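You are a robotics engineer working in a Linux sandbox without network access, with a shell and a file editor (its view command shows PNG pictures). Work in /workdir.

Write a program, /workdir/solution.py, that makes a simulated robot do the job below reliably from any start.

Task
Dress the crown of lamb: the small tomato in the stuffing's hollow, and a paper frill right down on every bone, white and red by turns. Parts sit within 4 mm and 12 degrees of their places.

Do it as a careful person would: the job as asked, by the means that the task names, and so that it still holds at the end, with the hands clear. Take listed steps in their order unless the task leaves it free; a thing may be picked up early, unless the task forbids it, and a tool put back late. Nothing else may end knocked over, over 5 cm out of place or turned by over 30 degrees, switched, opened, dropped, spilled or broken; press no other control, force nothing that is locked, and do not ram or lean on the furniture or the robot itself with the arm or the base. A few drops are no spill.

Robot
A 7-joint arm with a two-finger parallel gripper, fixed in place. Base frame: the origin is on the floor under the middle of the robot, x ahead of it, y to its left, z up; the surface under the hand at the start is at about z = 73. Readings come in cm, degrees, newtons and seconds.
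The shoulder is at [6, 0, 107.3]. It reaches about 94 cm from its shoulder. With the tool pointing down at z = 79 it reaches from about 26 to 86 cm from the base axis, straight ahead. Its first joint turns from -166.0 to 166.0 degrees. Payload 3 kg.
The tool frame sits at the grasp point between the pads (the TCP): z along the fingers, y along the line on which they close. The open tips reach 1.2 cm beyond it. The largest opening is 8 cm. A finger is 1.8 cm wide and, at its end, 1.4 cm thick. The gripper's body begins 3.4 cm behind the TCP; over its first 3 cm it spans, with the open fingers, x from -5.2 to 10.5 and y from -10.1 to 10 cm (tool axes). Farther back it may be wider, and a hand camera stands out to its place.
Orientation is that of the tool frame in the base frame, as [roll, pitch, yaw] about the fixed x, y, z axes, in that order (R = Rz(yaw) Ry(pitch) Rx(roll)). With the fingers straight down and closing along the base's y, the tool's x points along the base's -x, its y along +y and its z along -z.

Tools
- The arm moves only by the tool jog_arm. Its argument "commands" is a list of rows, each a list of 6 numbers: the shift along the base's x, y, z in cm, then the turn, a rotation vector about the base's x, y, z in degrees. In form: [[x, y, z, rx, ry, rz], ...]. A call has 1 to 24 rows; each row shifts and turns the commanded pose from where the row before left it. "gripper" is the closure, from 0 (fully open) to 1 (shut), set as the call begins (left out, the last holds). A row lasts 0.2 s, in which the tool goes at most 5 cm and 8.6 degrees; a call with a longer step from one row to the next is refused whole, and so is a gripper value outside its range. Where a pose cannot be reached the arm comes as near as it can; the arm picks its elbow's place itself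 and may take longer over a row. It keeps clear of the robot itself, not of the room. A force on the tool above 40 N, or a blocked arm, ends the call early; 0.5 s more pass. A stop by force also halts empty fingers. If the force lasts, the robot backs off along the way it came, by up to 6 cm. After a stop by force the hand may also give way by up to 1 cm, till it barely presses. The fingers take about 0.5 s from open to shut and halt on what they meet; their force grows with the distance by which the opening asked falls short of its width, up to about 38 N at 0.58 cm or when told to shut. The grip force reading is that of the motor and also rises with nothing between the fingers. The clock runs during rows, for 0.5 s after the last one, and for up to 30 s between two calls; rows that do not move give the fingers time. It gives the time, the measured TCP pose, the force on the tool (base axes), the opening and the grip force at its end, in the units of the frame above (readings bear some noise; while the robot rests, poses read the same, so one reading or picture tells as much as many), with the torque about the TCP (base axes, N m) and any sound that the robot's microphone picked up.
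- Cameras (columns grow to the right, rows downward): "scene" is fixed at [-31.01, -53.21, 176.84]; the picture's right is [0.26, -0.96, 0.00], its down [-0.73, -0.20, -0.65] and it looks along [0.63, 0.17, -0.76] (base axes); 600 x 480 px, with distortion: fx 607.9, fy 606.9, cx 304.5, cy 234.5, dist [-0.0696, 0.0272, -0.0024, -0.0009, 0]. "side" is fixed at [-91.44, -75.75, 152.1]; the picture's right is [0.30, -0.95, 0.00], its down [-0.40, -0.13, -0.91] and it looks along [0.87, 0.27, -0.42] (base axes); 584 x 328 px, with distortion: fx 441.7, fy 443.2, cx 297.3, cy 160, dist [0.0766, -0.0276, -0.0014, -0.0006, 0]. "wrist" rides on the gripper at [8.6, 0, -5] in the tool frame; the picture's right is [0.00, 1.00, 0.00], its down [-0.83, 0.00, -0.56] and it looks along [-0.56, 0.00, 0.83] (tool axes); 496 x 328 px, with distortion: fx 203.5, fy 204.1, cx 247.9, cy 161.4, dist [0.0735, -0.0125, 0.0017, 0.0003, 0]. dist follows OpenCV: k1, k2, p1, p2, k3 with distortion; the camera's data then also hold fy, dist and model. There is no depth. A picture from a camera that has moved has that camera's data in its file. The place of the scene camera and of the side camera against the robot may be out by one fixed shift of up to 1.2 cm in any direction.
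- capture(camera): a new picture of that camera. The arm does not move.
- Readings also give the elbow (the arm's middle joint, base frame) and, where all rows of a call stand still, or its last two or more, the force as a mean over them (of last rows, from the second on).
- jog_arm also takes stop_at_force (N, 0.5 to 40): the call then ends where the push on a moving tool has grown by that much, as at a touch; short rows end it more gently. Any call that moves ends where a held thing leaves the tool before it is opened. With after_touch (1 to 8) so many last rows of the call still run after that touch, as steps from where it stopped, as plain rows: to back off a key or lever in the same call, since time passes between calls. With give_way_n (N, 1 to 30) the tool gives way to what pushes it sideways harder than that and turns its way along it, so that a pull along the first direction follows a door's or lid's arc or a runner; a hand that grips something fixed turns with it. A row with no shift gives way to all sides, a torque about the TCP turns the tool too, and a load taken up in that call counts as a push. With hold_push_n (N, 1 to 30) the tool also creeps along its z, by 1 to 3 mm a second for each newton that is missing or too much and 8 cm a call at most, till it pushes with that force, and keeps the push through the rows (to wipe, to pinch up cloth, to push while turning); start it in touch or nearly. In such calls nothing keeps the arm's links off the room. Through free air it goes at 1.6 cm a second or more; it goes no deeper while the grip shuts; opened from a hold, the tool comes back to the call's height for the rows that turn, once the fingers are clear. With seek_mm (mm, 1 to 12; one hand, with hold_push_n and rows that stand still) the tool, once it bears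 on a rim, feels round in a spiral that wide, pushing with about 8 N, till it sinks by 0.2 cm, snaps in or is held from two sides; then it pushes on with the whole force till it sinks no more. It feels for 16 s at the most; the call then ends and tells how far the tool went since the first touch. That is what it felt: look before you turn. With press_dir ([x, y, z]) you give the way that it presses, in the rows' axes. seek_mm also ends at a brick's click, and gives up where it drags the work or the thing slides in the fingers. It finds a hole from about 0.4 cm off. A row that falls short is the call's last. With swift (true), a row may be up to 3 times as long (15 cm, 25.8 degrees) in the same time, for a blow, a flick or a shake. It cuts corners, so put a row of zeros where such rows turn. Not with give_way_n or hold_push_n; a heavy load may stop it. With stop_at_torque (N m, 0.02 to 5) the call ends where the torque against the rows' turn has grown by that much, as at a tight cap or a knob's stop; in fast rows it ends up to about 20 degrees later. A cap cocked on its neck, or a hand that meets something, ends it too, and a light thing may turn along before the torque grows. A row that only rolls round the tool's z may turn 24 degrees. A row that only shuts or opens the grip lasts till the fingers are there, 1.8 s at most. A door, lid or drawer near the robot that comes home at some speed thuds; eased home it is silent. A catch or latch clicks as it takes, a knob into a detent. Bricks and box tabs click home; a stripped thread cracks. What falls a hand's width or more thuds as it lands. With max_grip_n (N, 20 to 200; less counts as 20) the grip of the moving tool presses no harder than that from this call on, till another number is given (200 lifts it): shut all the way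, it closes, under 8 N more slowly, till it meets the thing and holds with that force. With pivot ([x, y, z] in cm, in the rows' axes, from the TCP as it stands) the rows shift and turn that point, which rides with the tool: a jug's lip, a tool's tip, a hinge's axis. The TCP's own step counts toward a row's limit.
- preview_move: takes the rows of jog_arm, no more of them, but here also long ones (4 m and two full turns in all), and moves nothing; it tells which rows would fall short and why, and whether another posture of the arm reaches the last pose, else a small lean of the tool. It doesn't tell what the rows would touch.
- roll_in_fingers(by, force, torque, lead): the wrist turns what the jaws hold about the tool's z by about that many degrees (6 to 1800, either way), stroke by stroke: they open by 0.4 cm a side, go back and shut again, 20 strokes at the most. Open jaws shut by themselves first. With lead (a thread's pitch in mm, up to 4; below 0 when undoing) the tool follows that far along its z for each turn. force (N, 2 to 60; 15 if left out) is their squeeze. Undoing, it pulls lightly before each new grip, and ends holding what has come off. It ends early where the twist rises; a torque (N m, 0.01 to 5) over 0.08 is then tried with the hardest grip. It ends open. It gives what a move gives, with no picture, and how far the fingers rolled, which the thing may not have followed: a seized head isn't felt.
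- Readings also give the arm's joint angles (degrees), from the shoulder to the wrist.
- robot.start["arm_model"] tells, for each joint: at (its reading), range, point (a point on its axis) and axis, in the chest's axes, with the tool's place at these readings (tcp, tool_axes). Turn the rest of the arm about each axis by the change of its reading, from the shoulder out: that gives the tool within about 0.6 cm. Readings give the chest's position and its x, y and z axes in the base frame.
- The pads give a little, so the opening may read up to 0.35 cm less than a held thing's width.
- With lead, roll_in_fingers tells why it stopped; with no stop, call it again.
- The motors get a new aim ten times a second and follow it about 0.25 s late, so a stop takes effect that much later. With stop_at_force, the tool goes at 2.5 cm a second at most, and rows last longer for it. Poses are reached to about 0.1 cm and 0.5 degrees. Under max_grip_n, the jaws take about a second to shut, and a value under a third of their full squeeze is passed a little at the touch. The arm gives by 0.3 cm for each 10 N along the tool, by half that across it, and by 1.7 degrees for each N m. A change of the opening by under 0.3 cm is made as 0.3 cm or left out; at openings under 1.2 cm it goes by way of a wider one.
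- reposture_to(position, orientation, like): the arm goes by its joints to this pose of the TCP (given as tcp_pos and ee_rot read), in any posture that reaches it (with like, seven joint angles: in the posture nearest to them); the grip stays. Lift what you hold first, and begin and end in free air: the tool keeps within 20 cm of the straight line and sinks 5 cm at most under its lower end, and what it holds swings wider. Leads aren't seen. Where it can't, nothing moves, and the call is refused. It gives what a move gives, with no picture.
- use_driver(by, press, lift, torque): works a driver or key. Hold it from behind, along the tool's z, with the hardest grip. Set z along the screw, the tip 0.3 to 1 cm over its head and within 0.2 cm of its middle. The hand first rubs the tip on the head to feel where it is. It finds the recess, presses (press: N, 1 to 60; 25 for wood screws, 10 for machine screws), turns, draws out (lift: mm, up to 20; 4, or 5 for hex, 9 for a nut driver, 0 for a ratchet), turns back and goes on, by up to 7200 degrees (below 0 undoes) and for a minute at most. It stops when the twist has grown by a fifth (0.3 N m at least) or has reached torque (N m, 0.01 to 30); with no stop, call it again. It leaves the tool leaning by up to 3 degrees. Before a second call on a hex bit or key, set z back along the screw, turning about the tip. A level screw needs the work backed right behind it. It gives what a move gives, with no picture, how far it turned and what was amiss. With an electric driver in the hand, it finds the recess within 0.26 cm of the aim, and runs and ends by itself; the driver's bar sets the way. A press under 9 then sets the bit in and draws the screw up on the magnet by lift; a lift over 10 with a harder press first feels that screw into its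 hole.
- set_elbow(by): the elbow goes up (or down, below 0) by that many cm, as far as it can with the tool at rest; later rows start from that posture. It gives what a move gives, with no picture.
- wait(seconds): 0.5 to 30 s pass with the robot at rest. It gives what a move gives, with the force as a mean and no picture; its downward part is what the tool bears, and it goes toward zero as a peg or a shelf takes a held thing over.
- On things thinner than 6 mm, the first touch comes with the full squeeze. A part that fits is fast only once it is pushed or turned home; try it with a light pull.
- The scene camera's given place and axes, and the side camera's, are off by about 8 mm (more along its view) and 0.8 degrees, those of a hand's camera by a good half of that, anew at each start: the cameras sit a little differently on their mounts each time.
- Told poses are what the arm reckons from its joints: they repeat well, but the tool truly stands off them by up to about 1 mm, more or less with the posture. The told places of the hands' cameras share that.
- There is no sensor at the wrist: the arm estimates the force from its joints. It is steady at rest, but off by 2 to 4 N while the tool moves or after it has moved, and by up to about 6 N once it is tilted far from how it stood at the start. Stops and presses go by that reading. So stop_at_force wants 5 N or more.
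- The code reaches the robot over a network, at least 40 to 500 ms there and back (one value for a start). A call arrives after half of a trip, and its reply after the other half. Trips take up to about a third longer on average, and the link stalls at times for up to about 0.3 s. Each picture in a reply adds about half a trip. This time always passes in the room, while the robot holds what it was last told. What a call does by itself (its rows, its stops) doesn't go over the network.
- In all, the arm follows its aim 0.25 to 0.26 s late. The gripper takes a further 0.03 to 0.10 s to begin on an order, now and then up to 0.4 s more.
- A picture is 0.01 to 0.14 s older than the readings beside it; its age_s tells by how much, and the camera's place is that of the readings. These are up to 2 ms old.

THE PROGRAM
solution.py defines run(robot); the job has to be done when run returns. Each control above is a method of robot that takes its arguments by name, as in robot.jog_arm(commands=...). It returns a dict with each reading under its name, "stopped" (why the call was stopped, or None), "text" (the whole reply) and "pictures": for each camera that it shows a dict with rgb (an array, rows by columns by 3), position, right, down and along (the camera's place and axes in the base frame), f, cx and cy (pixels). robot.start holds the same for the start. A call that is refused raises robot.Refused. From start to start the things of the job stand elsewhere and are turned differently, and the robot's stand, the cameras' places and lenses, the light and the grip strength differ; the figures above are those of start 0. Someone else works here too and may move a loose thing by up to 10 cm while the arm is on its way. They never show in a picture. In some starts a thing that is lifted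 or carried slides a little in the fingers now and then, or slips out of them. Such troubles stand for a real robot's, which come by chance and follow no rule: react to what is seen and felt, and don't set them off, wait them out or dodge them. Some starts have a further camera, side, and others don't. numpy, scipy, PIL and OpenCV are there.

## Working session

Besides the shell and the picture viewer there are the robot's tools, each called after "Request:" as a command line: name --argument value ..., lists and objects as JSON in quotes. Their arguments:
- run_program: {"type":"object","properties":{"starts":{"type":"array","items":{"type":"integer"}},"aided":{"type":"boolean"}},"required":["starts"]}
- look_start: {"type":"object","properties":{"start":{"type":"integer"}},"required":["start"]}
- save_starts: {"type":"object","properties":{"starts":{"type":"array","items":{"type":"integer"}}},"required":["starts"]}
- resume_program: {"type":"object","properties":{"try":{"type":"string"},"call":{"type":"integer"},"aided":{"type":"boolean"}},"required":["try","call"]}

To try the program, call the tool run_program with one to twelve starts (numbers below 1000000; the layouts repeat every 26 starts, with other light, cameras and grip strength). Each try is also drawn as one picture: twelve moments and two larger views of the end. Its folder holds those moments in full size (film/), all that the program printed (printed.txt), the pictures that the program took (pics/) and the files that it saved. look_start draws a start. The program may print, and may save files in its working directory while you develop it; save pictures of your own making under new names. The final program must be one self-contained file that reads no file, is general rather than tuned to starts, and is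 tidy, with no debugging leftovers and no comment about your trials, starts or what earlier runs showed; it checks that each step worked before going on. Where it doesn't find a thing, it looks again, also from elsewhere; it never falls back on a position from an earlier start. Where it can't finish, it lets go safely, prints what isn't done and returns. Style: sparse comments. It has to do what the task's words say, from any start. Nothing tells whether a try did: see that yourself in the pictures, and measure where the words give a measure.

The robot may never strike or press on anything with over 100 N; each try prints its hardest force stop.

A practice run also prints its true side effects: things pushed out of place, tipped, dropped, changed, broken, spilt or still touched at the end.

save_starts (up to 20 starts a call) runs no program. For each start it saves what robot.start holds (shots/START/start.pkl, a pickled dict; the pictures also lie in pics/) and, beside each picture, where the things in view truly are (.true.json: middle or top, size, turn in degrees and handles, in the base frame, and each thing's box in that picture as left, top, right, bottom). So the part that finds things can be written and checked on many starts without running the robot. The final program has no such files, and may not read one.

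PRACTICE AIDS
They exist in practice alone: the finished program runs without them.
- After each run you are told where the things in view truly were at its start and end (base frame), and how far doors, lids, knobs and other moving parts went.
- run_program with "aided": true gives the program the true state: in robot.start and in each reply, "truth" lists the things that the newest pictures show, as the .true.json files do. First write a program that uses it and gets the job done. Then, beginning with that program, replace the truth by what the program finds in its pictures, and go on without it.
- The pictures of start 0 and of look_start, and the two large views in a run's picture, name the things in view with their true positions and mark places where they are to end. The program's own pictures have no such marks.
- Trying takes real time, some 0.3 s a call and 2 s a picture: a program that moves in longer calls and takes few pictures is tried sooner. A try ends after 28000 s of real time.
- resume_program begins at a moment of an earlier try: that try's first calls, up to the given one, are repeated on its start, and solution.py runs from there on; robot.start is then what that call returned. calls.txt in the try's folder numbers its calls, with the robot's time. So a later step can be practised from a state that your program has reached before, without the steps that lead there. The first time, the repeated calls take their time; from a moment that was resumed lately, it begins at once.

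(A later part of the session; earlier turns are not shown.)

```bash
cd /workdir && python rep.py 044 | grep -v examined | cut -c1-150
```

```text
== 044_start116 t860/711 moves 15
 223 t360/347 move white [65.4 23.1 74.1] ax[ 0.28 -0.95  0.12] tube a-90 t7/7 ->[44.2 27.  74.2] c5.6
 229 t375/354 hover thing [65.41 23.1  74.09] seen [65.46 22.74 74.09] share 0.48 fill 1.0
 441 t715/614 surveyed loose [0, 0, 1] wanted [0, 0, 1] board True clutter 910
 441 t715/626 move red [75.  47.4 74.1] ax[ 0.81 -0.58  0.12] skew-54 a50 t28/28 ->[ 37.1 -31.   74.2] c10.5
   call 463 jog_arm stopped in row 1: the force on the tool passed i at [75.02, 46.96, 75.03] []
== 044_start125 t763/642 moves 15
 313 t522/459 move red [85.4 34.2 75.4] ax[-0. -0.  1.] skew-28 a0 t28/28 ->[ 36.5 -33.9  75.6] c4.6
   call 318 jog_arm stopped in row 13: the force on the tool changed at [85.24, 34.56, 79.18] []
   call 319 jog_arm stopped in row 3: the force on the tool changed  at [85.33, 34.6, 79.28] []
 317 t543/468 TROUBLE the hand met something on its way down
 413 t647/551 surveyed loose [0, 0, 1] wanted [0, 0, 1] board True clutter 765
 413 t647/566 move red [85.5 34.2 75.4] ax[-0. -0.  1.] skew0 a64 t64/64 ->[ 36.5 -33.9  75.6] c6.1
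== 044_start127 t824/709 moves 15
   call 80 jog_arm stopped in row 1: the held thing left the tool;  at [62.86, -21.4, 75.66] []
   call 192 jog_arm stopped in row 10: the force on the tool changed at [56.22, -2.79, 88.73] []
 196 t365/352 move white [62.2 11.7 75. ] ax[-0.07 -0.85  0.52] head a-60 t7/60 ->4 c3.2
 312 t592/534 move red [80.2 32.9 75.4] ax[-0. -0.  1.] skew-28 a-5 t28/28 ->[ 38.7 -33.   75.6] c3.7
   call 314 jog_arm stopped in row 13: the force on the tool passed  at [79.72, 30.71, 85.27] []
 312 t608/539 TROUBLE the arm was stopped on its way
   call 315 jog_arm stopped in row 3: the arm was blocked; the comma at [79.71, 30.79, 88.79] []
 385 t713/620 surveyed loose [0, 0, 1] wanted [0, 0, 1] board True clutter 796
 385 t713/635 move red [80.2 32.9 75.4] ax[-0. -0.  1.] skew19 a17 t25/25 ->[ 38.7 -33.   75.6] c4.1
== 044_start129 t690/571 moves 14
 198 t354/340 move white [57.9 10.5 74.1] ax[-0.6  -0.79  0.12] skew-61 a-68 t7/9 ->[ 39.3 -31.7  74.2] c8.9
== 044_start136 t766/630 moves 14
   call 283 jog_arm stopped in row 10: the force on the tool changed at [64.53, -11.5, 88.35] []
 313 t612/503 hover thing [68.71 34.53 75.4 ] seen [68.41 34.43 75.4 ] share 0.28 fill 0.78
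 328 t639/548 move red [77.6 19.1 74.1] ax[0.92 0.38 0.12] skew11 a-95 t12/12 ->[ 31.8 -38.3  74.2] c5.5
== 044_start137 t960/791 moves 16
   call 87 jog_arm stopped in row 1: the held thing left the tool;  at [73.42, -13.53, 75.69] []
 315 t554/484 move red [81.2 45.3 75.4] ax[-0.  0.  1.] skew7 a53 t53/53 ->[ 48.4 -28.8  75.6] c3.6
   call 326 jog_arm stopped in row 7: the held thing left the tool;  at [85.87, 28.08, 92.29] ['heard: thud']
 320 t588/501 TROUBLE the arm was stopped on its way
 401 t698/594 surveyed loose [0, 0, 1] wanted [0, 0, 1] board True clutter 531
 401 t698/611 move red [87.2 29.3 74.1] ax[-0.29 -0.95  0.12] skew72 a-39 t28/28 ->[ 46.8 -28.8  74.2] c8.1
   call 414 jog_arm stopped in row 4: the held thing left the tool;  at [50.07, -28.7, 94.81] ['heard: thud']
 404 t738/632 TROUBLE the arm was stopped on its way
 489 t850/706 surveyed loose [0, 0, 1] wanted [0, 0, 1] board True clutter 523
 489 t850/711 move red [ 58.8 -27.   74.6] ax[-1.    0.06 -0.04] head a90 t2/7 ->[52.  29.2 74.2] c4.2
== 044_start142 t839/678 moves 15
 209 t348/304 move white [65.3 23.3 74.1] ax[ 0.29 -0.95  0.12] tube a-90 t7/7 ->[44.1 27.2 74.2] c5.6
 214 t362/311 hover thing [65.28 23.34 74.09] seen [65.32 22.95 74.09] share 0.47 fill 1.0
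   call 308 jog_arm stopped in row 10: the force on the tool changed at [64.54, -1.46, 88.23] []
   call 343 jog_arm stopped in row 10: the force on the tool changed at [56.97, 11.48, 88.59] []
 422 t699/581 surveyed loose [0, 0, 1] wanted [0, 0, 1] board True clutter 1054
 422 t699/592 move red [74.9 47.7 74.1] ax[ 0.81 -0.57  0.12] skew-55 a50 t28/28 ->[ 36.9 -28.8  74.2] c10.4
== 044_start155 t661/565 moves 14
   call 88 jog_arm stopped in row 1: the held thing left the tool;  at [55.32, -22.73, 75.67] []
   call 206 jog_arm stopped in row 10: the force on the tool changed at [60.04, -10.09, 88.74] []
 210 t342/345 move white [57.7 10.6 74.1] ax[-0.59 -0.8   0.12] skew-57 a-72 t7/9 ->[ 37.2 -33.5  74.2] c9.0
   call 342 jog_arm stopped in row 10: the force on the tool changed at [64.39, 5.76, 88.31] []
== 044_start168 t933/783 moves 16
   call 149 jog_arm stopped in row 10: the force on the tool changed at [64.53, -1.51, 88.26] []
 202 t336/336 move white [65.3 23.3 74.1] ax[ 0.29 -0.95  0.12] tube a-90 t7/7 ->[44.1 27.2 74.2] c5.5
 207 t350/343 hover thing [65.26 23.29 74.09] seen [65.27 22.96 74.09] share 0.48 fill 1.0
   call 285 jog_arm stopped in row 7: the force on the tool changed  at [69.25, -1.06, 91.24] []
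   call 286 jog_arm stopped in row 3: the force on the tool changed  at [69.28, -1.07, 91.05] []
 284 t486/443 TROUBLE a frill missed its bone
 371 t598/520 surveyed loose [0, 0, 5] wanted [0, 0, 5] board True clutter 583
 518 t824/702 surveyed loose [0, 0, 1] wanted [0, 0, 1] board True clutter 443
 518 t824/714 move red [74.9 47.5 74.4] ax[ 0.78 -0.58  0.22] skew-38 a49 t34/28 ->[40.9 27.2 74.2] c9.5
 525 t848/723 hover thing [74.85 47.53 74.4 ] seen [75.13 47.14 74.4 ] share 0.38 fill 0.92
   call 536 jog_arm stopped in row 18: the force on the tool changed at [42.06, 27.02, 75.46] []
   call 537 jog_arm stopped in row 1: the force on the tool changed  at [42.02, 27.02, 75.46] []
```

```bash
cd /workdir && ls && wc -l src/*.py && ls -d 0* 2>/dev/null | tail -5; ls runs 2>/dev/null | tail
```

```text
build.py
calib.pkl
data.py
dev
ed.py
ev.sh
lay.py
lib.py
m2
mk2.py
mk_models.py
models
mont.py
old
p1.txt
p2.txt
pics
pm.py
raw.py
rep.py
rl.py
runs
shots
solution.py
src
start0
t_b2.py
t_board.py
t_col.py
t_crown.py
t_dress.py
t_ex.py
t_fit.py
t_fr.py
t_hand.py
t_one.py
t_plan.py
t_room.py
t_room2.py
t_shape.py
t_so.py
t_sq.py
t_sq2.py
t_st.py
t_stereo.py
t_stock.py
t_stress.py
t_sv.py
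t_tom.py
t_tom2.py
t_white.py
t_why.py
t_why2.py
t_x.py
v
  129 src/a_geom.py
  162 src/b_view.py
  184 src/c_crown.py
  241 src/d_things.py
  148 src/e_room.py
   77 src/f_chain.py
  121 src/g_space.py
  126 src/h_arm.py
  294 src/i_scene.py
  172 src/j_plan.py
  182 src/k_job.py
 1836 total
043_start118
044_start116
044_start125
044_start127
044_start129
044_start136
044_start137
044_start142
044_start155
044_start168
```

```bash
cd /workdir && cat src/j_plan.py && cat src/g_space.py
```

```text
class Grip:
    """A way to hold a thing: its axes and the place of its head in the tool frame, and the openings of the fingers."""

    def __init__(self, axes, head, shut, taking, leaving, cost):
        self.axes, self.head, self.cost = axes, head, cost
        self.shut, self.taking, self.leaving = shut, taking, leaving

    def held(self, thing, place, tool):
        """The thing as it sits in a hand at this pose."""
        return thing.put(place + tool @ self.head, tool @ self.axes[:, 2])

    def box(self, thing):
        centres, radii = self.held(thing, np.zeros(3), np.eye(3)).balls()
        return np.array([(centres - radii[:, None]).min(0), (centres + radii[:, None]).max(0)])


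def side_grip(angle, beyond, below_head, shut, taking, leaving, cost):
    """Pads on two sides, with the fingers at an angle to the thing's axis and the thing beyond the pads' middle."""
    axis = turn([0, -angle, 0]) @ -UP
    return Grip(frame(axis, [0, 1, 0]), beyond * UP + below_head * axis, shut, taking, leaving,
                cost + 0.2 * (angle / 45) ** 2)


def skew_grip(axes, beyond):
    """A frill pinched aslant, which may swing into line between the pads; good only for moving it aside."""
    axis, skew = axes[:, 2], abs(axes[1, 2])
    lengthwise = np.clip((skew - 0.5) / 0.3, 0, 1)
    head = beyond * UP + lengthwise * 1.6 * axis + [(1 - lengthwise) * np.copysign(0.75 * skew, axis[0]), 0, 0]
    x, y, z = (head - np.outer([0, 1, 1.6, 2.2, 2.8, 3.2, 3.5], axis)).T
    chords = np.array([HEAD_RADIUS] + 6 * [TUBE_RADIUS]) ** 2
    chords -= np.maximum(abs(x) - 0.9, 0) ** 2 + np.maximum(z - 1.2, 0) ** 2
    y, half = y[chords > 0], np.sqrt(chords[chords > 0])
    low, high = (y - half).min(), (y + half).max()
    head[1] += np.copysign(0.2 * lengthwise, axis[1]) - (low + high) / 2
    cost = 1 + 2 * beyond ** 3 + 1.5 * skew + 3 * lengthwise * (1 - lengthwise)
    return Grip(axes, head, np.arange(high - low - 0.25, 1.2, -0.25), high - low + 1, high - low + 1.3, cost)


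ANGLES = [sign * angle for angle in (10, 20, 30, 37.5, 45, 52.5, 60, 75, 90) for sign in (1, -1)]
TOMATO_GRIPS = [side_grip(angle, beyond, 0, np.arange(4.43, 4.1, -0.05), 6.5, 5.5, 0)
                for angle in (0, -15, 15, -30, 30) for beyond in (0.5, 0.8)]
FRILL_GRIPS = [side_grip(angle, beyond, 0, (2.22, 2.12), 4.0, 3.6, beyond / 4)
               for angle in [0, *ANGLES] for beyond in (0, 0.6)]
FRILL_GRIPS += [side_grip(angle, 0.7, 2.0, (1.38, 1.3), 3.6, 3.6, 0.4) for angle in ANGLES if abs(angle) > 40]
FRILL_GRIPS += [side_grip(angle, 0.5, 2.7, (1.38, 1.3), 3.6, 3.6, -1.5) for angle in (-150, 150, -165, 165)]
FRILL_GRIPS += [side_grip(angle, 0.9, 3.0, (1.38, 1.3), 3.0, 3.0, 0) for angle in (-135, 135, -120, 120, -105, 105)]


def shortfall(room, ample):
    return np.maximum(1 - room / ample, 0) ** 2


def pose_costs(space, places, turns, gaps, way):
    """How tight or strained each pose is, with the straight way out of it; infinite where it cannot be had."""
    costs = np.where(turns[:, 2, 2] < -0.4, 0.1 * (1 + turns[:, 2, 2]), np.inf)
    fingers, hand = np.full((2, len(places)), space.FAR)
    for distance in (0, 1.2, 3, LIFT):
        live = np.flatnonzero(np.isfinite(costs))
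        if len(live):
            room = space.hand_room(places[live] + distance * way, turns[live], gaps[live])
            fingers[live], hand[live] = np.minimum([fingers[live], hand[live]], room)
            costs[(fingers < 0.08 - space.slack / 2) | (hand < 0.25 - space.slack)] = np.inf
    costs += 1.5 * shortfall(fingers, 0.9) + 2 * shortfall(hand, 1.8)
    for place, tool in space.failed:
        costs += 1.5 * ((norm(places - place) < 2) & (np.einsum('nij,ij->n', turns, tool) > 2.8))
    joints = np.zeros((len(places), 7))
    for distance in (0, LIFT):
        live = np.flatnonzero(np.isfinite(costs))
        if len(live):
            joints[live], reached = space.chain.inverse(places[live] + distance * way, turns[live],
                                                        joints[live] if distance else None)
            room = space.arm_room(joints[live])
            usable = reached & (room > 0.5 - space.slack)
            costs[live] += np.where(usable, shortfall(room, 4) + strain(joints[live]) / 2, np.inf)
    return costs


class Options:
    """For each grip the best pose of the hand that holds a thing at its place."""

    def __init__(self, space, thing, grips, way=UP, taking=True, spins=np.arange(0.0, 360, 7.5)):
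        self.thing, self.grips, self.way = thing, grips, way
        turns = frame(thing.axis, square_to(thing.axis, spins)) @ np.array([[grip.axes.T] for grip in grips])
        places = thing.head - np.einsum('gsij,gj->gsi', turns, [grip.head for grip in grips])
        gaps = np.repeat([grip.taking if taking else grip.leaving for grip in grips], len(spins))
        costs = pose_costs(space, places.reshape(-1, 3), turns.reshape(-1, 3, 3), gaps, way).reshape(len(grips), -1)
        best = np.arange(len(grips)), costs.argmin(1)
        self.costs, self.places, self.turns = costs[best] + [grip.cost / 2 for grip in grips], places[best], turns[best]


def skew_options(space, frill):
    """The dozen best ways to pinch a frill that is in a tight corner."""
    yaw, lean, tip = grid(np.arange(0.0, 360, 3.75), np.arange(-64.0, 65, 4), [0, -6, 6, -12, 12, -20, 20, -28, 28]).T
    turns = frame(-UP, level(yaw)) @ turn(np.outer(lean, [0, 1, 0])) @ turn(np.outer(tip, [1, 0, 0]))
    own = frame(frill.axis, square_to(frill.axis, 0.0))
    grips = [skew_grip(tool.T @ own, beyond) for tool in turns for beyond in (0.5, 0.8, 1.0)]
    costs = Options(space, frill, grips, spins=np.zeros(1)).costs + [grip.cost / 2 for grip in grips]
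    return Options(space, frill, [grips[index] for index in np.argsort(costs)[:12]], spins=np.zeros(1))


class Move:
    """A thing taken from one place to another with one grip; the cost includes what then remains to be done."""

    def __init__(self, source, target, bone=None, remains=0.0):
        best = np.argmin(source.costs + target.costs)
        self.cost, self.grip, self.bone = source.costs[best] + target.costs[best] + remains, source.grips[best], bone
        self.thing, self.goal = source.thing, target.thing
        self.taken, self.left = ((end.places[best], end.turns[best], end.way) for end in (source, target))


def cheapest(moves):
    return min(moves, key=lambda move: move.cost)


def plan_tomato(scene):
    tomato = scene.lying('tomato')[0]
    space = scene.space(tomato)
    source = Options(space, tomato, TOMATO_GRIPS)
    return Move(source, Options(space, Tomato(scene.crown.hollow + DROP * UP), TOMATO_GRIPS, taking=False))


def open_bones(scene, colour):
    """The bare bones on which a frill of this colour would keep the colours by turns."""
    return [bone for bone in range(12) if bone not in scene.seated
            and all(((bone - other) % 2 == 0) == (frill.colour == colour) for other, frill in scene.seated.items())]


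def rests(scene, colour, count):
    """A thing as it could be put down at free places: upright, and a frill also lying in several directions."""
    spots = scene.free_spots(count)
    if colour == 'tomato':
        return [Tomato(spot + TOMATO_MIDDLE * UP) for spot in spots]
    both = [Frill(colour, spot, level(heading)).rests(TABLE) for spot in spots for heading in np.arange(0.0, 360, 60)]
    return [standing for standing, _, _ in both[::6]] + [lying for _, lying, _ in both]


def raised(thing, height=DROP):
    return thing.put(thing.head + height * UP, thing.axis)


def plan_frill(scene, colour):
    """The easiest move of the best pairing of frills and bones; a frill that suits no bone is first put down anew."""
    crown, space, frills = scene.crown, scene.space(), scene.lying(colour)
    bones = {bone: Options(space, crown.frill(bone, colour), FRILL_GRIPS, crown.axes[bone], False)
             for bone in open_bones(scene, colour)}

    def onto_bones(source):
        return [Move(source, target, bone) for bone, target in bones.items()]

    sources = [Options(scene.space(frill), frill, FRILL_GRIPS, frill.axis if frill.axis[2] > 0.9 else UP)
               for frill in frills]
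    direct = np.array([onto_bones(source) for source in sources])
    best = cheapest(direct[linear_sum_assignment([[min(move.cost, 5) for move in row] for row in direct])])
    if best.cost < 2.0:
        return best
    stages = []
    for rest in rests(scene, colour, 3):
        source = Options(space, rest, FRILL_GRIPS)
        onward = [Move(source, stage, None, remains) for stage, remains in stages if stage.thing.upright]
        stages.append((Options(space, raised(rest), FRILL_GRIPS), 1.5 + cheapest(onto_bones(source) + onward).cost))
    if any(frill.axis[2] < -0.15 for frill in frills):
        tipped = [(stage.thing.put(stage.thing.head, stage.thing.axis - 0.8 * UP), remains)
                  for stage, remains in stages if not stage.thing.upright]
        stages += [(Options(space, frill, FRILL_GRIPS), remains + 0.5) for frill, remains in tipped]
    moves = [*direct.ravel()] + [Move(source, stage, None, remains) for source in sources for stage, remains in stages]
    if cheapest(moves).cost > 6:
        for source in (skew_options(scene.space(frill), frill) for frill in frills):
            moves += [Move(source, Options(space, stage.thing, source.grips), None, remains)
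                      for stage, remains in stages]
    return cheapest(moves)


def box_distance(points, boxes):
    """Signed distance from each point to the nearest of the boxes."""
    beyond = np.maximum(boxes[:, 0] - points[:, None], points[:, None] - boxes[:, 1])
    return (norm(np.maximum(beyond, 0)) + np.minimum(beyond.max(-1), 0)).min(1)


class Space:
    """Solids and balls that the hand and the arm have to keep clear of."""
    FAR = 5.0

    def __init__(self, chain, solids, balls, failed, slack):
        """Failed are the poses at which a step has gone wrong; slack is by how much the margins may be cut."""
        self.chain, self.solids, self.failed, self.slack = chain, solids, failed, slack
        column = chain.shoulder * [1, 1, 0] + np.outer(np.arange(76.0, 116, 8), UP), np.full(5, 12.0)
        self.centres, self.radii = (np.concatenate(part) for part in zip(column, *balls))
        ends = corners(HAND_BOXES)
        self.hand_points = np.concatenate([ends.reshape(-1, 3)] + [ends[:2].reshape(-1, 3) * [1, share, 1]
                                                                   for share in (0.15, 0.45, 0.75)])

    def from_solids(self, points):
        return np.min([solid.distance(points) for solid in self.solids], 0)

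    def hand_room(self, places, turns, gaps, held=None):
        """For each pose the clearance of the fingers, and that of the hand with what it holds."""
        gaps = np.broadcast_to(gaps, len(places))
        if len(places) > 400:
            halves = zip(*(np.array_split(part, 2) for part in (places, turns, gaps)))
            return np.concatenate([self.hand_room(*half, held) for half in halves], 1)
        boxes = HAND_BOXES if held is None else np.concatenate([HAND_BOXES, [held]])
        points = self.hand_points if held is None else np.concatenate([self.hand_points, corners(held)])
        shut = finger_corners(0)[[0, 3, 4, 7]].reshape(-1, 3)
        tips = shut + gaps[:, None, None] / 2 * np.outer(np.repeat([1, -1], 16), [0, 1, 0])
        back = np.swapaxes(turns, 1, 2)
        fingers = np.minimum(self.from_solids(places[:, None] + tips @ back).min(1), self.FAR)
        hand = np.minimum(self.from_solids(places[:, None] + points @ back).min(1), self.FAR)
        outside = np.maximum(np.maximum(places.min(0) - self.centres, self.centres - places.max(0)), 0)
        near = norm(outside) - self.radii < 23
        local, radii = (self.centres[near] - places[:, None]) @ turns, self.radii[near]
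        close = (abs(local - [2.9, 0, -5.5]) < np.add.outer(radii + self.FAR, [8.2, 10.5, 10.5])).all(-1)
        pose, ball = np.nonzero(close)
        local = local[close]
        np.minimum.at(hand, pose, box_distance(local, boxes) - radii[ball])
        local[:, 1] = abs(local[:, 1]) - gaps[pose] / 2
        close = norm(local) - radii[ball] < 8
        np.minimum.at(fingers, pose[close], box_distance(local[close], FINGER_BOXES) - radii[ball[close]])
        return fingers, hand

    def arm_room(self, joints):
        centres, radii = self.chain.balls(joints)
        from_balls = away_from(centres.reshape(-1, 3), self.centres[5:], self.radii[5:]).reshape(len(joints), -1)
        return (np.minimum(self.from_solids(centres), from_balls) - radii).min(1)

    def room(self, joints, gap, held=None):
        places, turns, _, _ = self.chain.forward(joints)
        return np.minimum(np.minimum(*self.hand_room(places, turns, gap, held)), self.arm_room(joints))

    def between(self, start, end, step=2.0):
        """Postures from one to another, so close that no part of the hand goes much over a step."""
        places, turns, _, _ = self.chain.forward(np.linspace(start, end, 9))
        way = norm(np.diff(places, axis=0)) + 0.22 * norm(turn_between(turns[:-1], turns[1:]))
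        return np.linspace(start, end, int(8 * way.max() / step) + 2)

    def exits(self, end):
        """Postures over one end of a way, some of them drawn toward the robot; None for those out of reach."""
        (place,), (tool,), _, _ = self.chain.forward(end[None])
        pull, height = grid([0, 8, 18], TABLE + np.array([12, 17, 22, 27, 33, 40])).T
        inward = unit((self.chain.shoulder - place) * [1, 1, 0])
        places = place + np.outer(np.maximum(height - place[2], 2), UP) + np.outer(pull, inward)
        joints, reached = self.chain.inverse(places, np.array([tool] * len(places)), end)
        return [posture if good else None for posture, good in zip(joints, reached)]

    def arcs(self, ends, centre):
        places, line = self.chain.forward(ends)[0], np.linspace(*ends, 7)
        first, last = bearing(places - centre)
        sweep = wrap(last - first)
        for sweep, least, rise in grid([sweep, sweep - np.copysign(360, sweep)], [15, 11.5], [0, 4]):
            radii = np.maximum(np.linspace(*norm((places - centre)[:, :2]), 7), least)
            arc = centre + radii[:, None] * level(np.linspace(first, first + sweep, 7))
            arc[:, 2] = places[:, 2].max() + rise
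            joints, reached = self.chain.inverse(arc, self.chain.forward(line)[1], line)
            if reached.all():
                yield joints

    def detours(self, ends, centre):
        """Postures to go by: none, the same exit at both ends, an arc round the centre, and any two exits."""
        yield ()
        exits = [self.exits(end) for end in ends]
        arcs = () if centre is None else self.arcs(ends, centre)
        for detour in itertools.chain(zip(*exits), arcs, itertools.product(*exits)):
            if all(posture is not None for posture in detour):
                yield detour

    def route(self, start, goal, gap, held=None, centre=None):
        """Postures that lead from start to goal, if it can be done with ample room and not over the centre."""
        ends = np.array([start, goal])
        places, end_room = self.chain.forward(ends)[0], self.room(ends, gap, held) - 0.25

        @cache
        def fault(first, second):
            path = self.between(np.array(first), np.array(second))
            passed, room = self.chain.forward(path)[0], self.room(path, gap, held)
            for grade, growth, ample in ((3, 0.03, 1.0), (2, 0.12, 2.0)):
                if (room < np.minimum((end_room + growth * norm(passed[:, None] - places)).min(1), ample)).any():
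                    return grade
            if centre is None:
                return 0
            return int(norm((passed - centre)[:, :2]).min() < min(9.8, norm((places - centre)[:, :2]).min() - 0.4))

        best, least = None, 3
        for detour in self.detours(ends, centre):
            stops = [start, *detour, goal]
            legs = [(tuple(first), tuple(second)) for first, second in zip(stops, stops[1:])]
            if all(fault(*leg) < least for leg in [legs[-1], *legs]):
                best, least = stops, max(fault(*leg) for leg in legs)
            if least == 0:
                break
        if best is None:
            raise NoWay('no free way leads there')
        return best
```

```bash
cd /workdir && cat src/k_job.py && cat src/h_arm.py
```

```text
class Job:
    """The moves of the job, each checked before the next."""

    def __init__(self, robot):
        self.arm = Arm(robot)
        self.scene, self.home = Scene(self.arm), (self.arm.place, self.arm.turn)
        self.move, self.moves_left, self.least_clear = None, 40, 1.1

    @contextmanager
    def visiting(self, place, tool, way):
        """Bring the hand to the way in to a pose, and draw it back out afterwards, whatever happens."""
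        arm, scene = self.arm, self.scene
        load = (self.move.grip.box(self.move.thing), scene.crown.middle) if arm.holding else ()
        scene.failed.append((place, tool))
        arm.travel(scene.space(), place + LIFT * way, tool, *load)
        try:
            yield
            scene.failed.pop()
        finally:
            out = arm.place + (LIFT - (arm.place - place) @ way) * way
            if not arm.straight(out, tool, step=1.0):
                arm.straight(out, tool, step=1.0)

    def take(self, move):
        arm, scene, thing = self.arm, self.scene, move.thing
        place, tool, way = move.taken
        arm.grip(move.grip.taking)
        self.move = move
        with self.visiting(place, tool, way):
            view = scene.look()
            seen, share = thing.fitted([view], (0.7, 0.5, 0.35, 0.25), resting=True)
            shift = (seen.head - thing.head) * (share > 0.4)
            note('hover', thing=thing, seen=seen, share=share, fill=filled(seen, view))
            if absent(thing, view, scene.crown) or norm(shift) > 0.6:
                raise Trouble('a thing is no longer where it was')
            place = place + shift / 2
            if not arm.feel(place, tool, 0.5):
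                raise Trouble('the hand met something on its way down')
            arm.settle(place, tool)
            arm.squeeze(move.grip.shut, 1.8 if thing.colour == 'tomato' else 4)
            if not arm.holding:
                arm.grip(move.grip.taking)
                raise Trouble('the fingers closed on nothing')
            scene.loose.remove(thing)
            note('gripped', move=move)
        self.check_hold()

    def check_hold(self):
        if not self.arm.holding:
            raise Trouble('a thing slipped out of the fingers')

    def check_crown(self, view):
        crown = self.scene.crown
        clear = crown.stands_out(view, [bone in self.scene.seated for bone in range(12)])
        note(' ok stands', clear=clear)
        if clear < self.least_clear:
            self.least_clear = clear - 0.03
            raise Trouble('the crown is no longer where it was')

    def put_on_bone(self, move):
        arm, scene = self.arm, self.scene
        place, tool, way = move.left
        with self.visiting(place, tool, way):
            arm.straight(place + (SEAT_DEPTH + 1.0) * way, tool, step=1.0)
            arm.settle(place + (SEAT_DEPTH + 1.0) * way, tool)
            self.check_hold()
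            view = scene.look()
            note('arrived', move=move)
            self.check_crown(view)
            if not arm.feel(place + (SEAT_DEPTH - 0.8) * way, tool, 0.25):
                raise Trouble('a frill missed its bone')
            arm.feel(place, tool, 0.25)
            self.check_hold()
            if (arm.place - place) @ way > 0.6:
                raise Trouble('a frill did not go down')
            arm.grip(move.grip.leaving)
        view = scene.look()
        note('left', move=move)
        if absent(move.goal, view, scene.crown):
            raise Trouble('a frill did not stay on its bone')
        scene.seated[move.bone] = move.goal

    def put_down(self, grip, place, tool, way):
        arm = self.arm
        with self.visiting(place, tool, way):
            self.check_hold()
            if arm.feel(place, tool, 0.4):
                arm.settle(place, tool)
            arm.grip(grip.leaving)

    def carry(self, move):
        scene = self.scene
        note('move', move=move)
        self.moves_left -= 1
        self.take(move)
        if move.bone is not None:
            return self.put_on_bone(move)
        self.put_down(move.grip, *move.left)
        if move.thing.colour == 'tomato':
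            scene.tomato = move.goal
            scene.find_crown()
        elif not scene.examine(move.goal):
            raise Trouble('a frill is not where it was put')

    def free_hand(self):
        """Put down whatever the hand still holds: on bare table or, failing that, where it came from."""
        if not self.arm.holding:
            return
        grip, space = self.move.grip, self.scene.space()
        choices = [Options(space, raised(rest, 0.4), [grip]) for rest in rests(self.scene, self.move.thing.colour, 5)]
        choices.sort(key=lambda choice: choice.costs[0] + 0.5 * (not choice.thing.upright))
        poses = [(choice.places[0], choice.turns[0], UP) for choice in choices if np.isfinite(choice.costs[0])]
        for pose in [*poses[:4], self.move.taken]:
            with suppress(NoWay):
                return self.put_down(grip, *pose)
        raise Trouble('there is no place to put a thing down')

    def next_move(self, colours):
        scene = self.scene
        for colour in colours:
            if self.moves_left > 0 and scene.wanted(colour) > 0 and scene.lying(colour):
                move = plan_tomato(scene) if colour == 'tomato' else plan_frill(scene, colour)
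                if np.isfinite(move.cost):
                    return move
        return None

    def attempt(self, tomato_first):
        """Take stock and do all that can be done; True if the crown was found fully dressed."""
        scene = self.scene
        self.free_hand()
        views = scene.find_crown()
        if not scene.undone():
            return True
        scene.find_loose(views)
        note('surveyed', scene=scene)
        while move := self.next_move(COLOURS[:1] if tomato_first and scene.wanted('tomato') else COLOURS):
            self.carry(move)
        scene.slack = min(scene.slack + 0.2 * bool(scene.loose), 0.6)
        return False

    def work(self):
        idle, best = 0, 0
        while idle < 5:
            try:
                if self.attempt(tomato_first=idle < 3):
                    return
            except (Trouble, ValueError, self.arm.robot.Refused) as trouble:
                print(f'Looking again: {trouble}.')
                note('TROUBLE', trouble)
            placed = len(self.scene.seated) + bool(self.scene.tomato)
            idle, best = (0, placed) if placed > best else (idle + 1, best)

    def let_go(self):
        """Lower what is still held as far as there is room for it, and open the fingers."""
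        arm = self.arm
        if arm.holding:
            places = arm.place - np.outer(np.arange(0, 30, 0.5), UP)
            joints, reached = arm.chain.inverse(places, np.array([arm.turn] * len(places)))
            free = reached & (self.scene.space().room(joints, 4, self.move.grip.box(self.move.thing)) > 0.2)
            if free[0]:
                arm.feel(places[np.cumprod(free).sum() - 1], arm.turn, 0.5)
            arm.grip(self.move.grip.leaving)

    def go_home(self):
        self.arm.travel(self.scene.space(), *self.home)

    def withdraw(self):
        for step in (self.free_hand, self.let_go, self.go_home):
            try:
                step()
            except (Trouble, ValueError, self.arm.robot.Refused) as trouble:
                print(f'While withdrawing: {trouble}.')


def run(robot):
    job = Job(robot)
    job.work()
    job.withdraw()
    undone = job.scene.undone()
    print('Not done: ' + '; '.join(undone) + '.' if undone else 'The crown is dressed.')


class Arm:
    """The robot's controls, with its last readings."""

    def __init__(self, robot):
        self.robot, self.chain = robot, Chain(robot.start)
        self.read(robot.start)
        view = View(robot.start['pictures']['wrist'])
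        self.eye_at, self.eye_axes = (view.at - self.place) @ self.turn, self.turn.T @ view.axes
        self.mount = np.zeros(6)

    def read(self, reply):
        self.place = np.array(reply['tcp_pos'], float)
        self.turn = Rotation.from_euler('xyz', reply['ee_rot'], degrees=True).as_matrix()
        self.joints, self.gap = np.array(reply['joint angles'], float), reply['finger_gap']
        self.stopped, self.force = reply.get('stopped') or '', reply['grasp_force']
        self.holding = self.force > 0.7

    def posture(self):
        return self.chain.inverse(self.place[None], self.turn[None])[0][0]

    def follow(self, places, turns, **options):
        """Go through the poses, one to a row; False if the arm was stopped. A light grip may pass for a lost one."""
        for _ in range(5):
            path, axes = np.concatenate([[self.place], places]), np.concatenate([[self.turn], turns])
            rows = np.hstack([np.diff(path, axis=0), turn_between(axes[:-1], axes[1:])])
            self.read(self.robot.jog_arm(commands=rows.tolist(), **options))
            if not (self.holding and 'held thing' in self.stopped):
                break
            nearest = np.argmin(norm(places - self.place) + 0.2 * norm(turn_between(turns, self.turn)))
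            places, turns = places[nearest:], turns[nearest:]
        return not self.stopped

    def straight(self, place, tool=None, step=2.0, **options):
        swing = turn_between(self.turn, self.turn if tool is None else tool)
        count = min(int(max(norm(place - self.place) / step, norm(swing) / min(4 * step, 6))) + 1, 24)
        shares = np.arange(1, count + 1)[:, None] / count
        return self.follow(self.place + shares * (place - self.place), turn(shares * swing) @ self.turn, **options)

    def feel(self, place, tool, step):
        """Go slowly; False at a touch. The force reading is rough, so a touch has to come twice at one place."""
        left = np.inf
        while not self.straight(place, tool, step, stop_at_force=7):
            left, before = norm(place - self.place), left
            if left > before - 0.8:
                return False
        return True

    def settle(self, place, tool):
        for _ in range(2):
            if norm(place - self.place) > 0.06 or norm(turn_between(self.turn, tool)) > 0.35:
                self.straight(place, tool)
        if norm(place - self.place) > 0.3 or norm(turn_between(self.turn, tool)) > 1.5:
            raise Trouble('the arm did not reach its place')

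    def travel(self, space, place, tool, held=None, avoid=None):
        goal, reached = self.chain.inverse(place[None], tool[None])
        if not reached[0]:
            raise NoWay('a place is out of reach')
        stops = space.route(self.posture(), goal[0], self.gap, held, avoid)
        legs = [space.between(a, b, 0.5) for a, b in zip(stops, stops[1:])]
        places, turns, _, _ = self.chain.forward(np.concatenate(legs))
        keep = spaced(places, turns)
        places[-1], turns[-1] = place, tool
        for rows in np.array_split(keep, len(keep) // 14 + 1):
            self.centre_elbow(space, held)
            if not self.follow(places[rows], turns[rows]) or norm(places[rows[-1]] - self.place) > 2:
                raise Trouble('the arm was stopped on its way')
        self.centre_elbow(space, held)

    def centre_elbow(self, space, held):
        """Bring the arm back to the posture that the clearances were reckoned for, higher up if there is no room."""
        place, tool = self.place, self.turn
        for _ in range(4):
            postures = np.array([self.joints, self.posture()])
            if norm(np.subtract(*self.chain.balls(postures)[0])).max() < 5 and abs(self.joints[2]) < 40:
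                break
            if space.room(np.linspace(*postures, 12), self.gap, held).min() > 1.5:
                angles = Rotation.from_matrix(tool).as_euler('xyz', degrees=True)
                with suppress(self.robot.Refused):
                    self.read(self.robot.reposture_to(position=self.place.tolist(), orientation=angles.tolist(),
                                                      like=postures[1].tolist()))
                break
            above, reached = self.chain.inverse(self.place + np.outer([0, 2, 4], UP), np.array([tool] * 3))
            room = space.room(above, self.gap, held)
            if not reached.all() or room.min() < min(room[0] - 0.1, 1.5):
                break
            self.straight(self.place + 4 * UP, tool)
        if norm(place - self.place) > 0.5:
            self.straight(place, tool)

    def grip(self, gap):
        self.read(self.robot.jog_arm(commands=[[0.0] * 6], gripper=float(np.clip(1 - gap / 8, 0, 1))))

    def squeeze(self, gaps, force):
        """Close to one opening after the other till the grip has this force; small changes go by way of a wider one."""
        for gap in gaps:
            if self.gap < gap + 0.35:
                self.grip(gap + 0.75)
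            self.grip(gap)
            if self.force >= force:
                return

    def look(self, camera='wrist'):
        view = View(self.robot.capture(camera=camera)['pictures'][camera])
        if camera == 'wrist':
            view.correct(self.mount)
            view.hide(finger_corners(self.gap) @ self.turn.T + self.place, 7)
        return view

    def tool_for_eye(self, eyes, axes):
        turns = axes @ self.eye_axes.T
        return eyes - turns @ self.eye_at, turns


def spaced(places, turns):
    """Indices of poses that lie at most one row's step apart."""
    keep, last = [], 0
    for index in range(1, len(places) - 1):
        pause = norm(places[index + 1] - places[index]) < 1e-6
        shift, swing = norm(places[index + 1] - places[last]), norm(turn_between(turns[last], turns[index + 1]))
        if pause or shift > 4 or swing > 7.5:
            keep += [index] * (1 + pause)
            last = index
    return keep + [len(places) - 1] * 2
```

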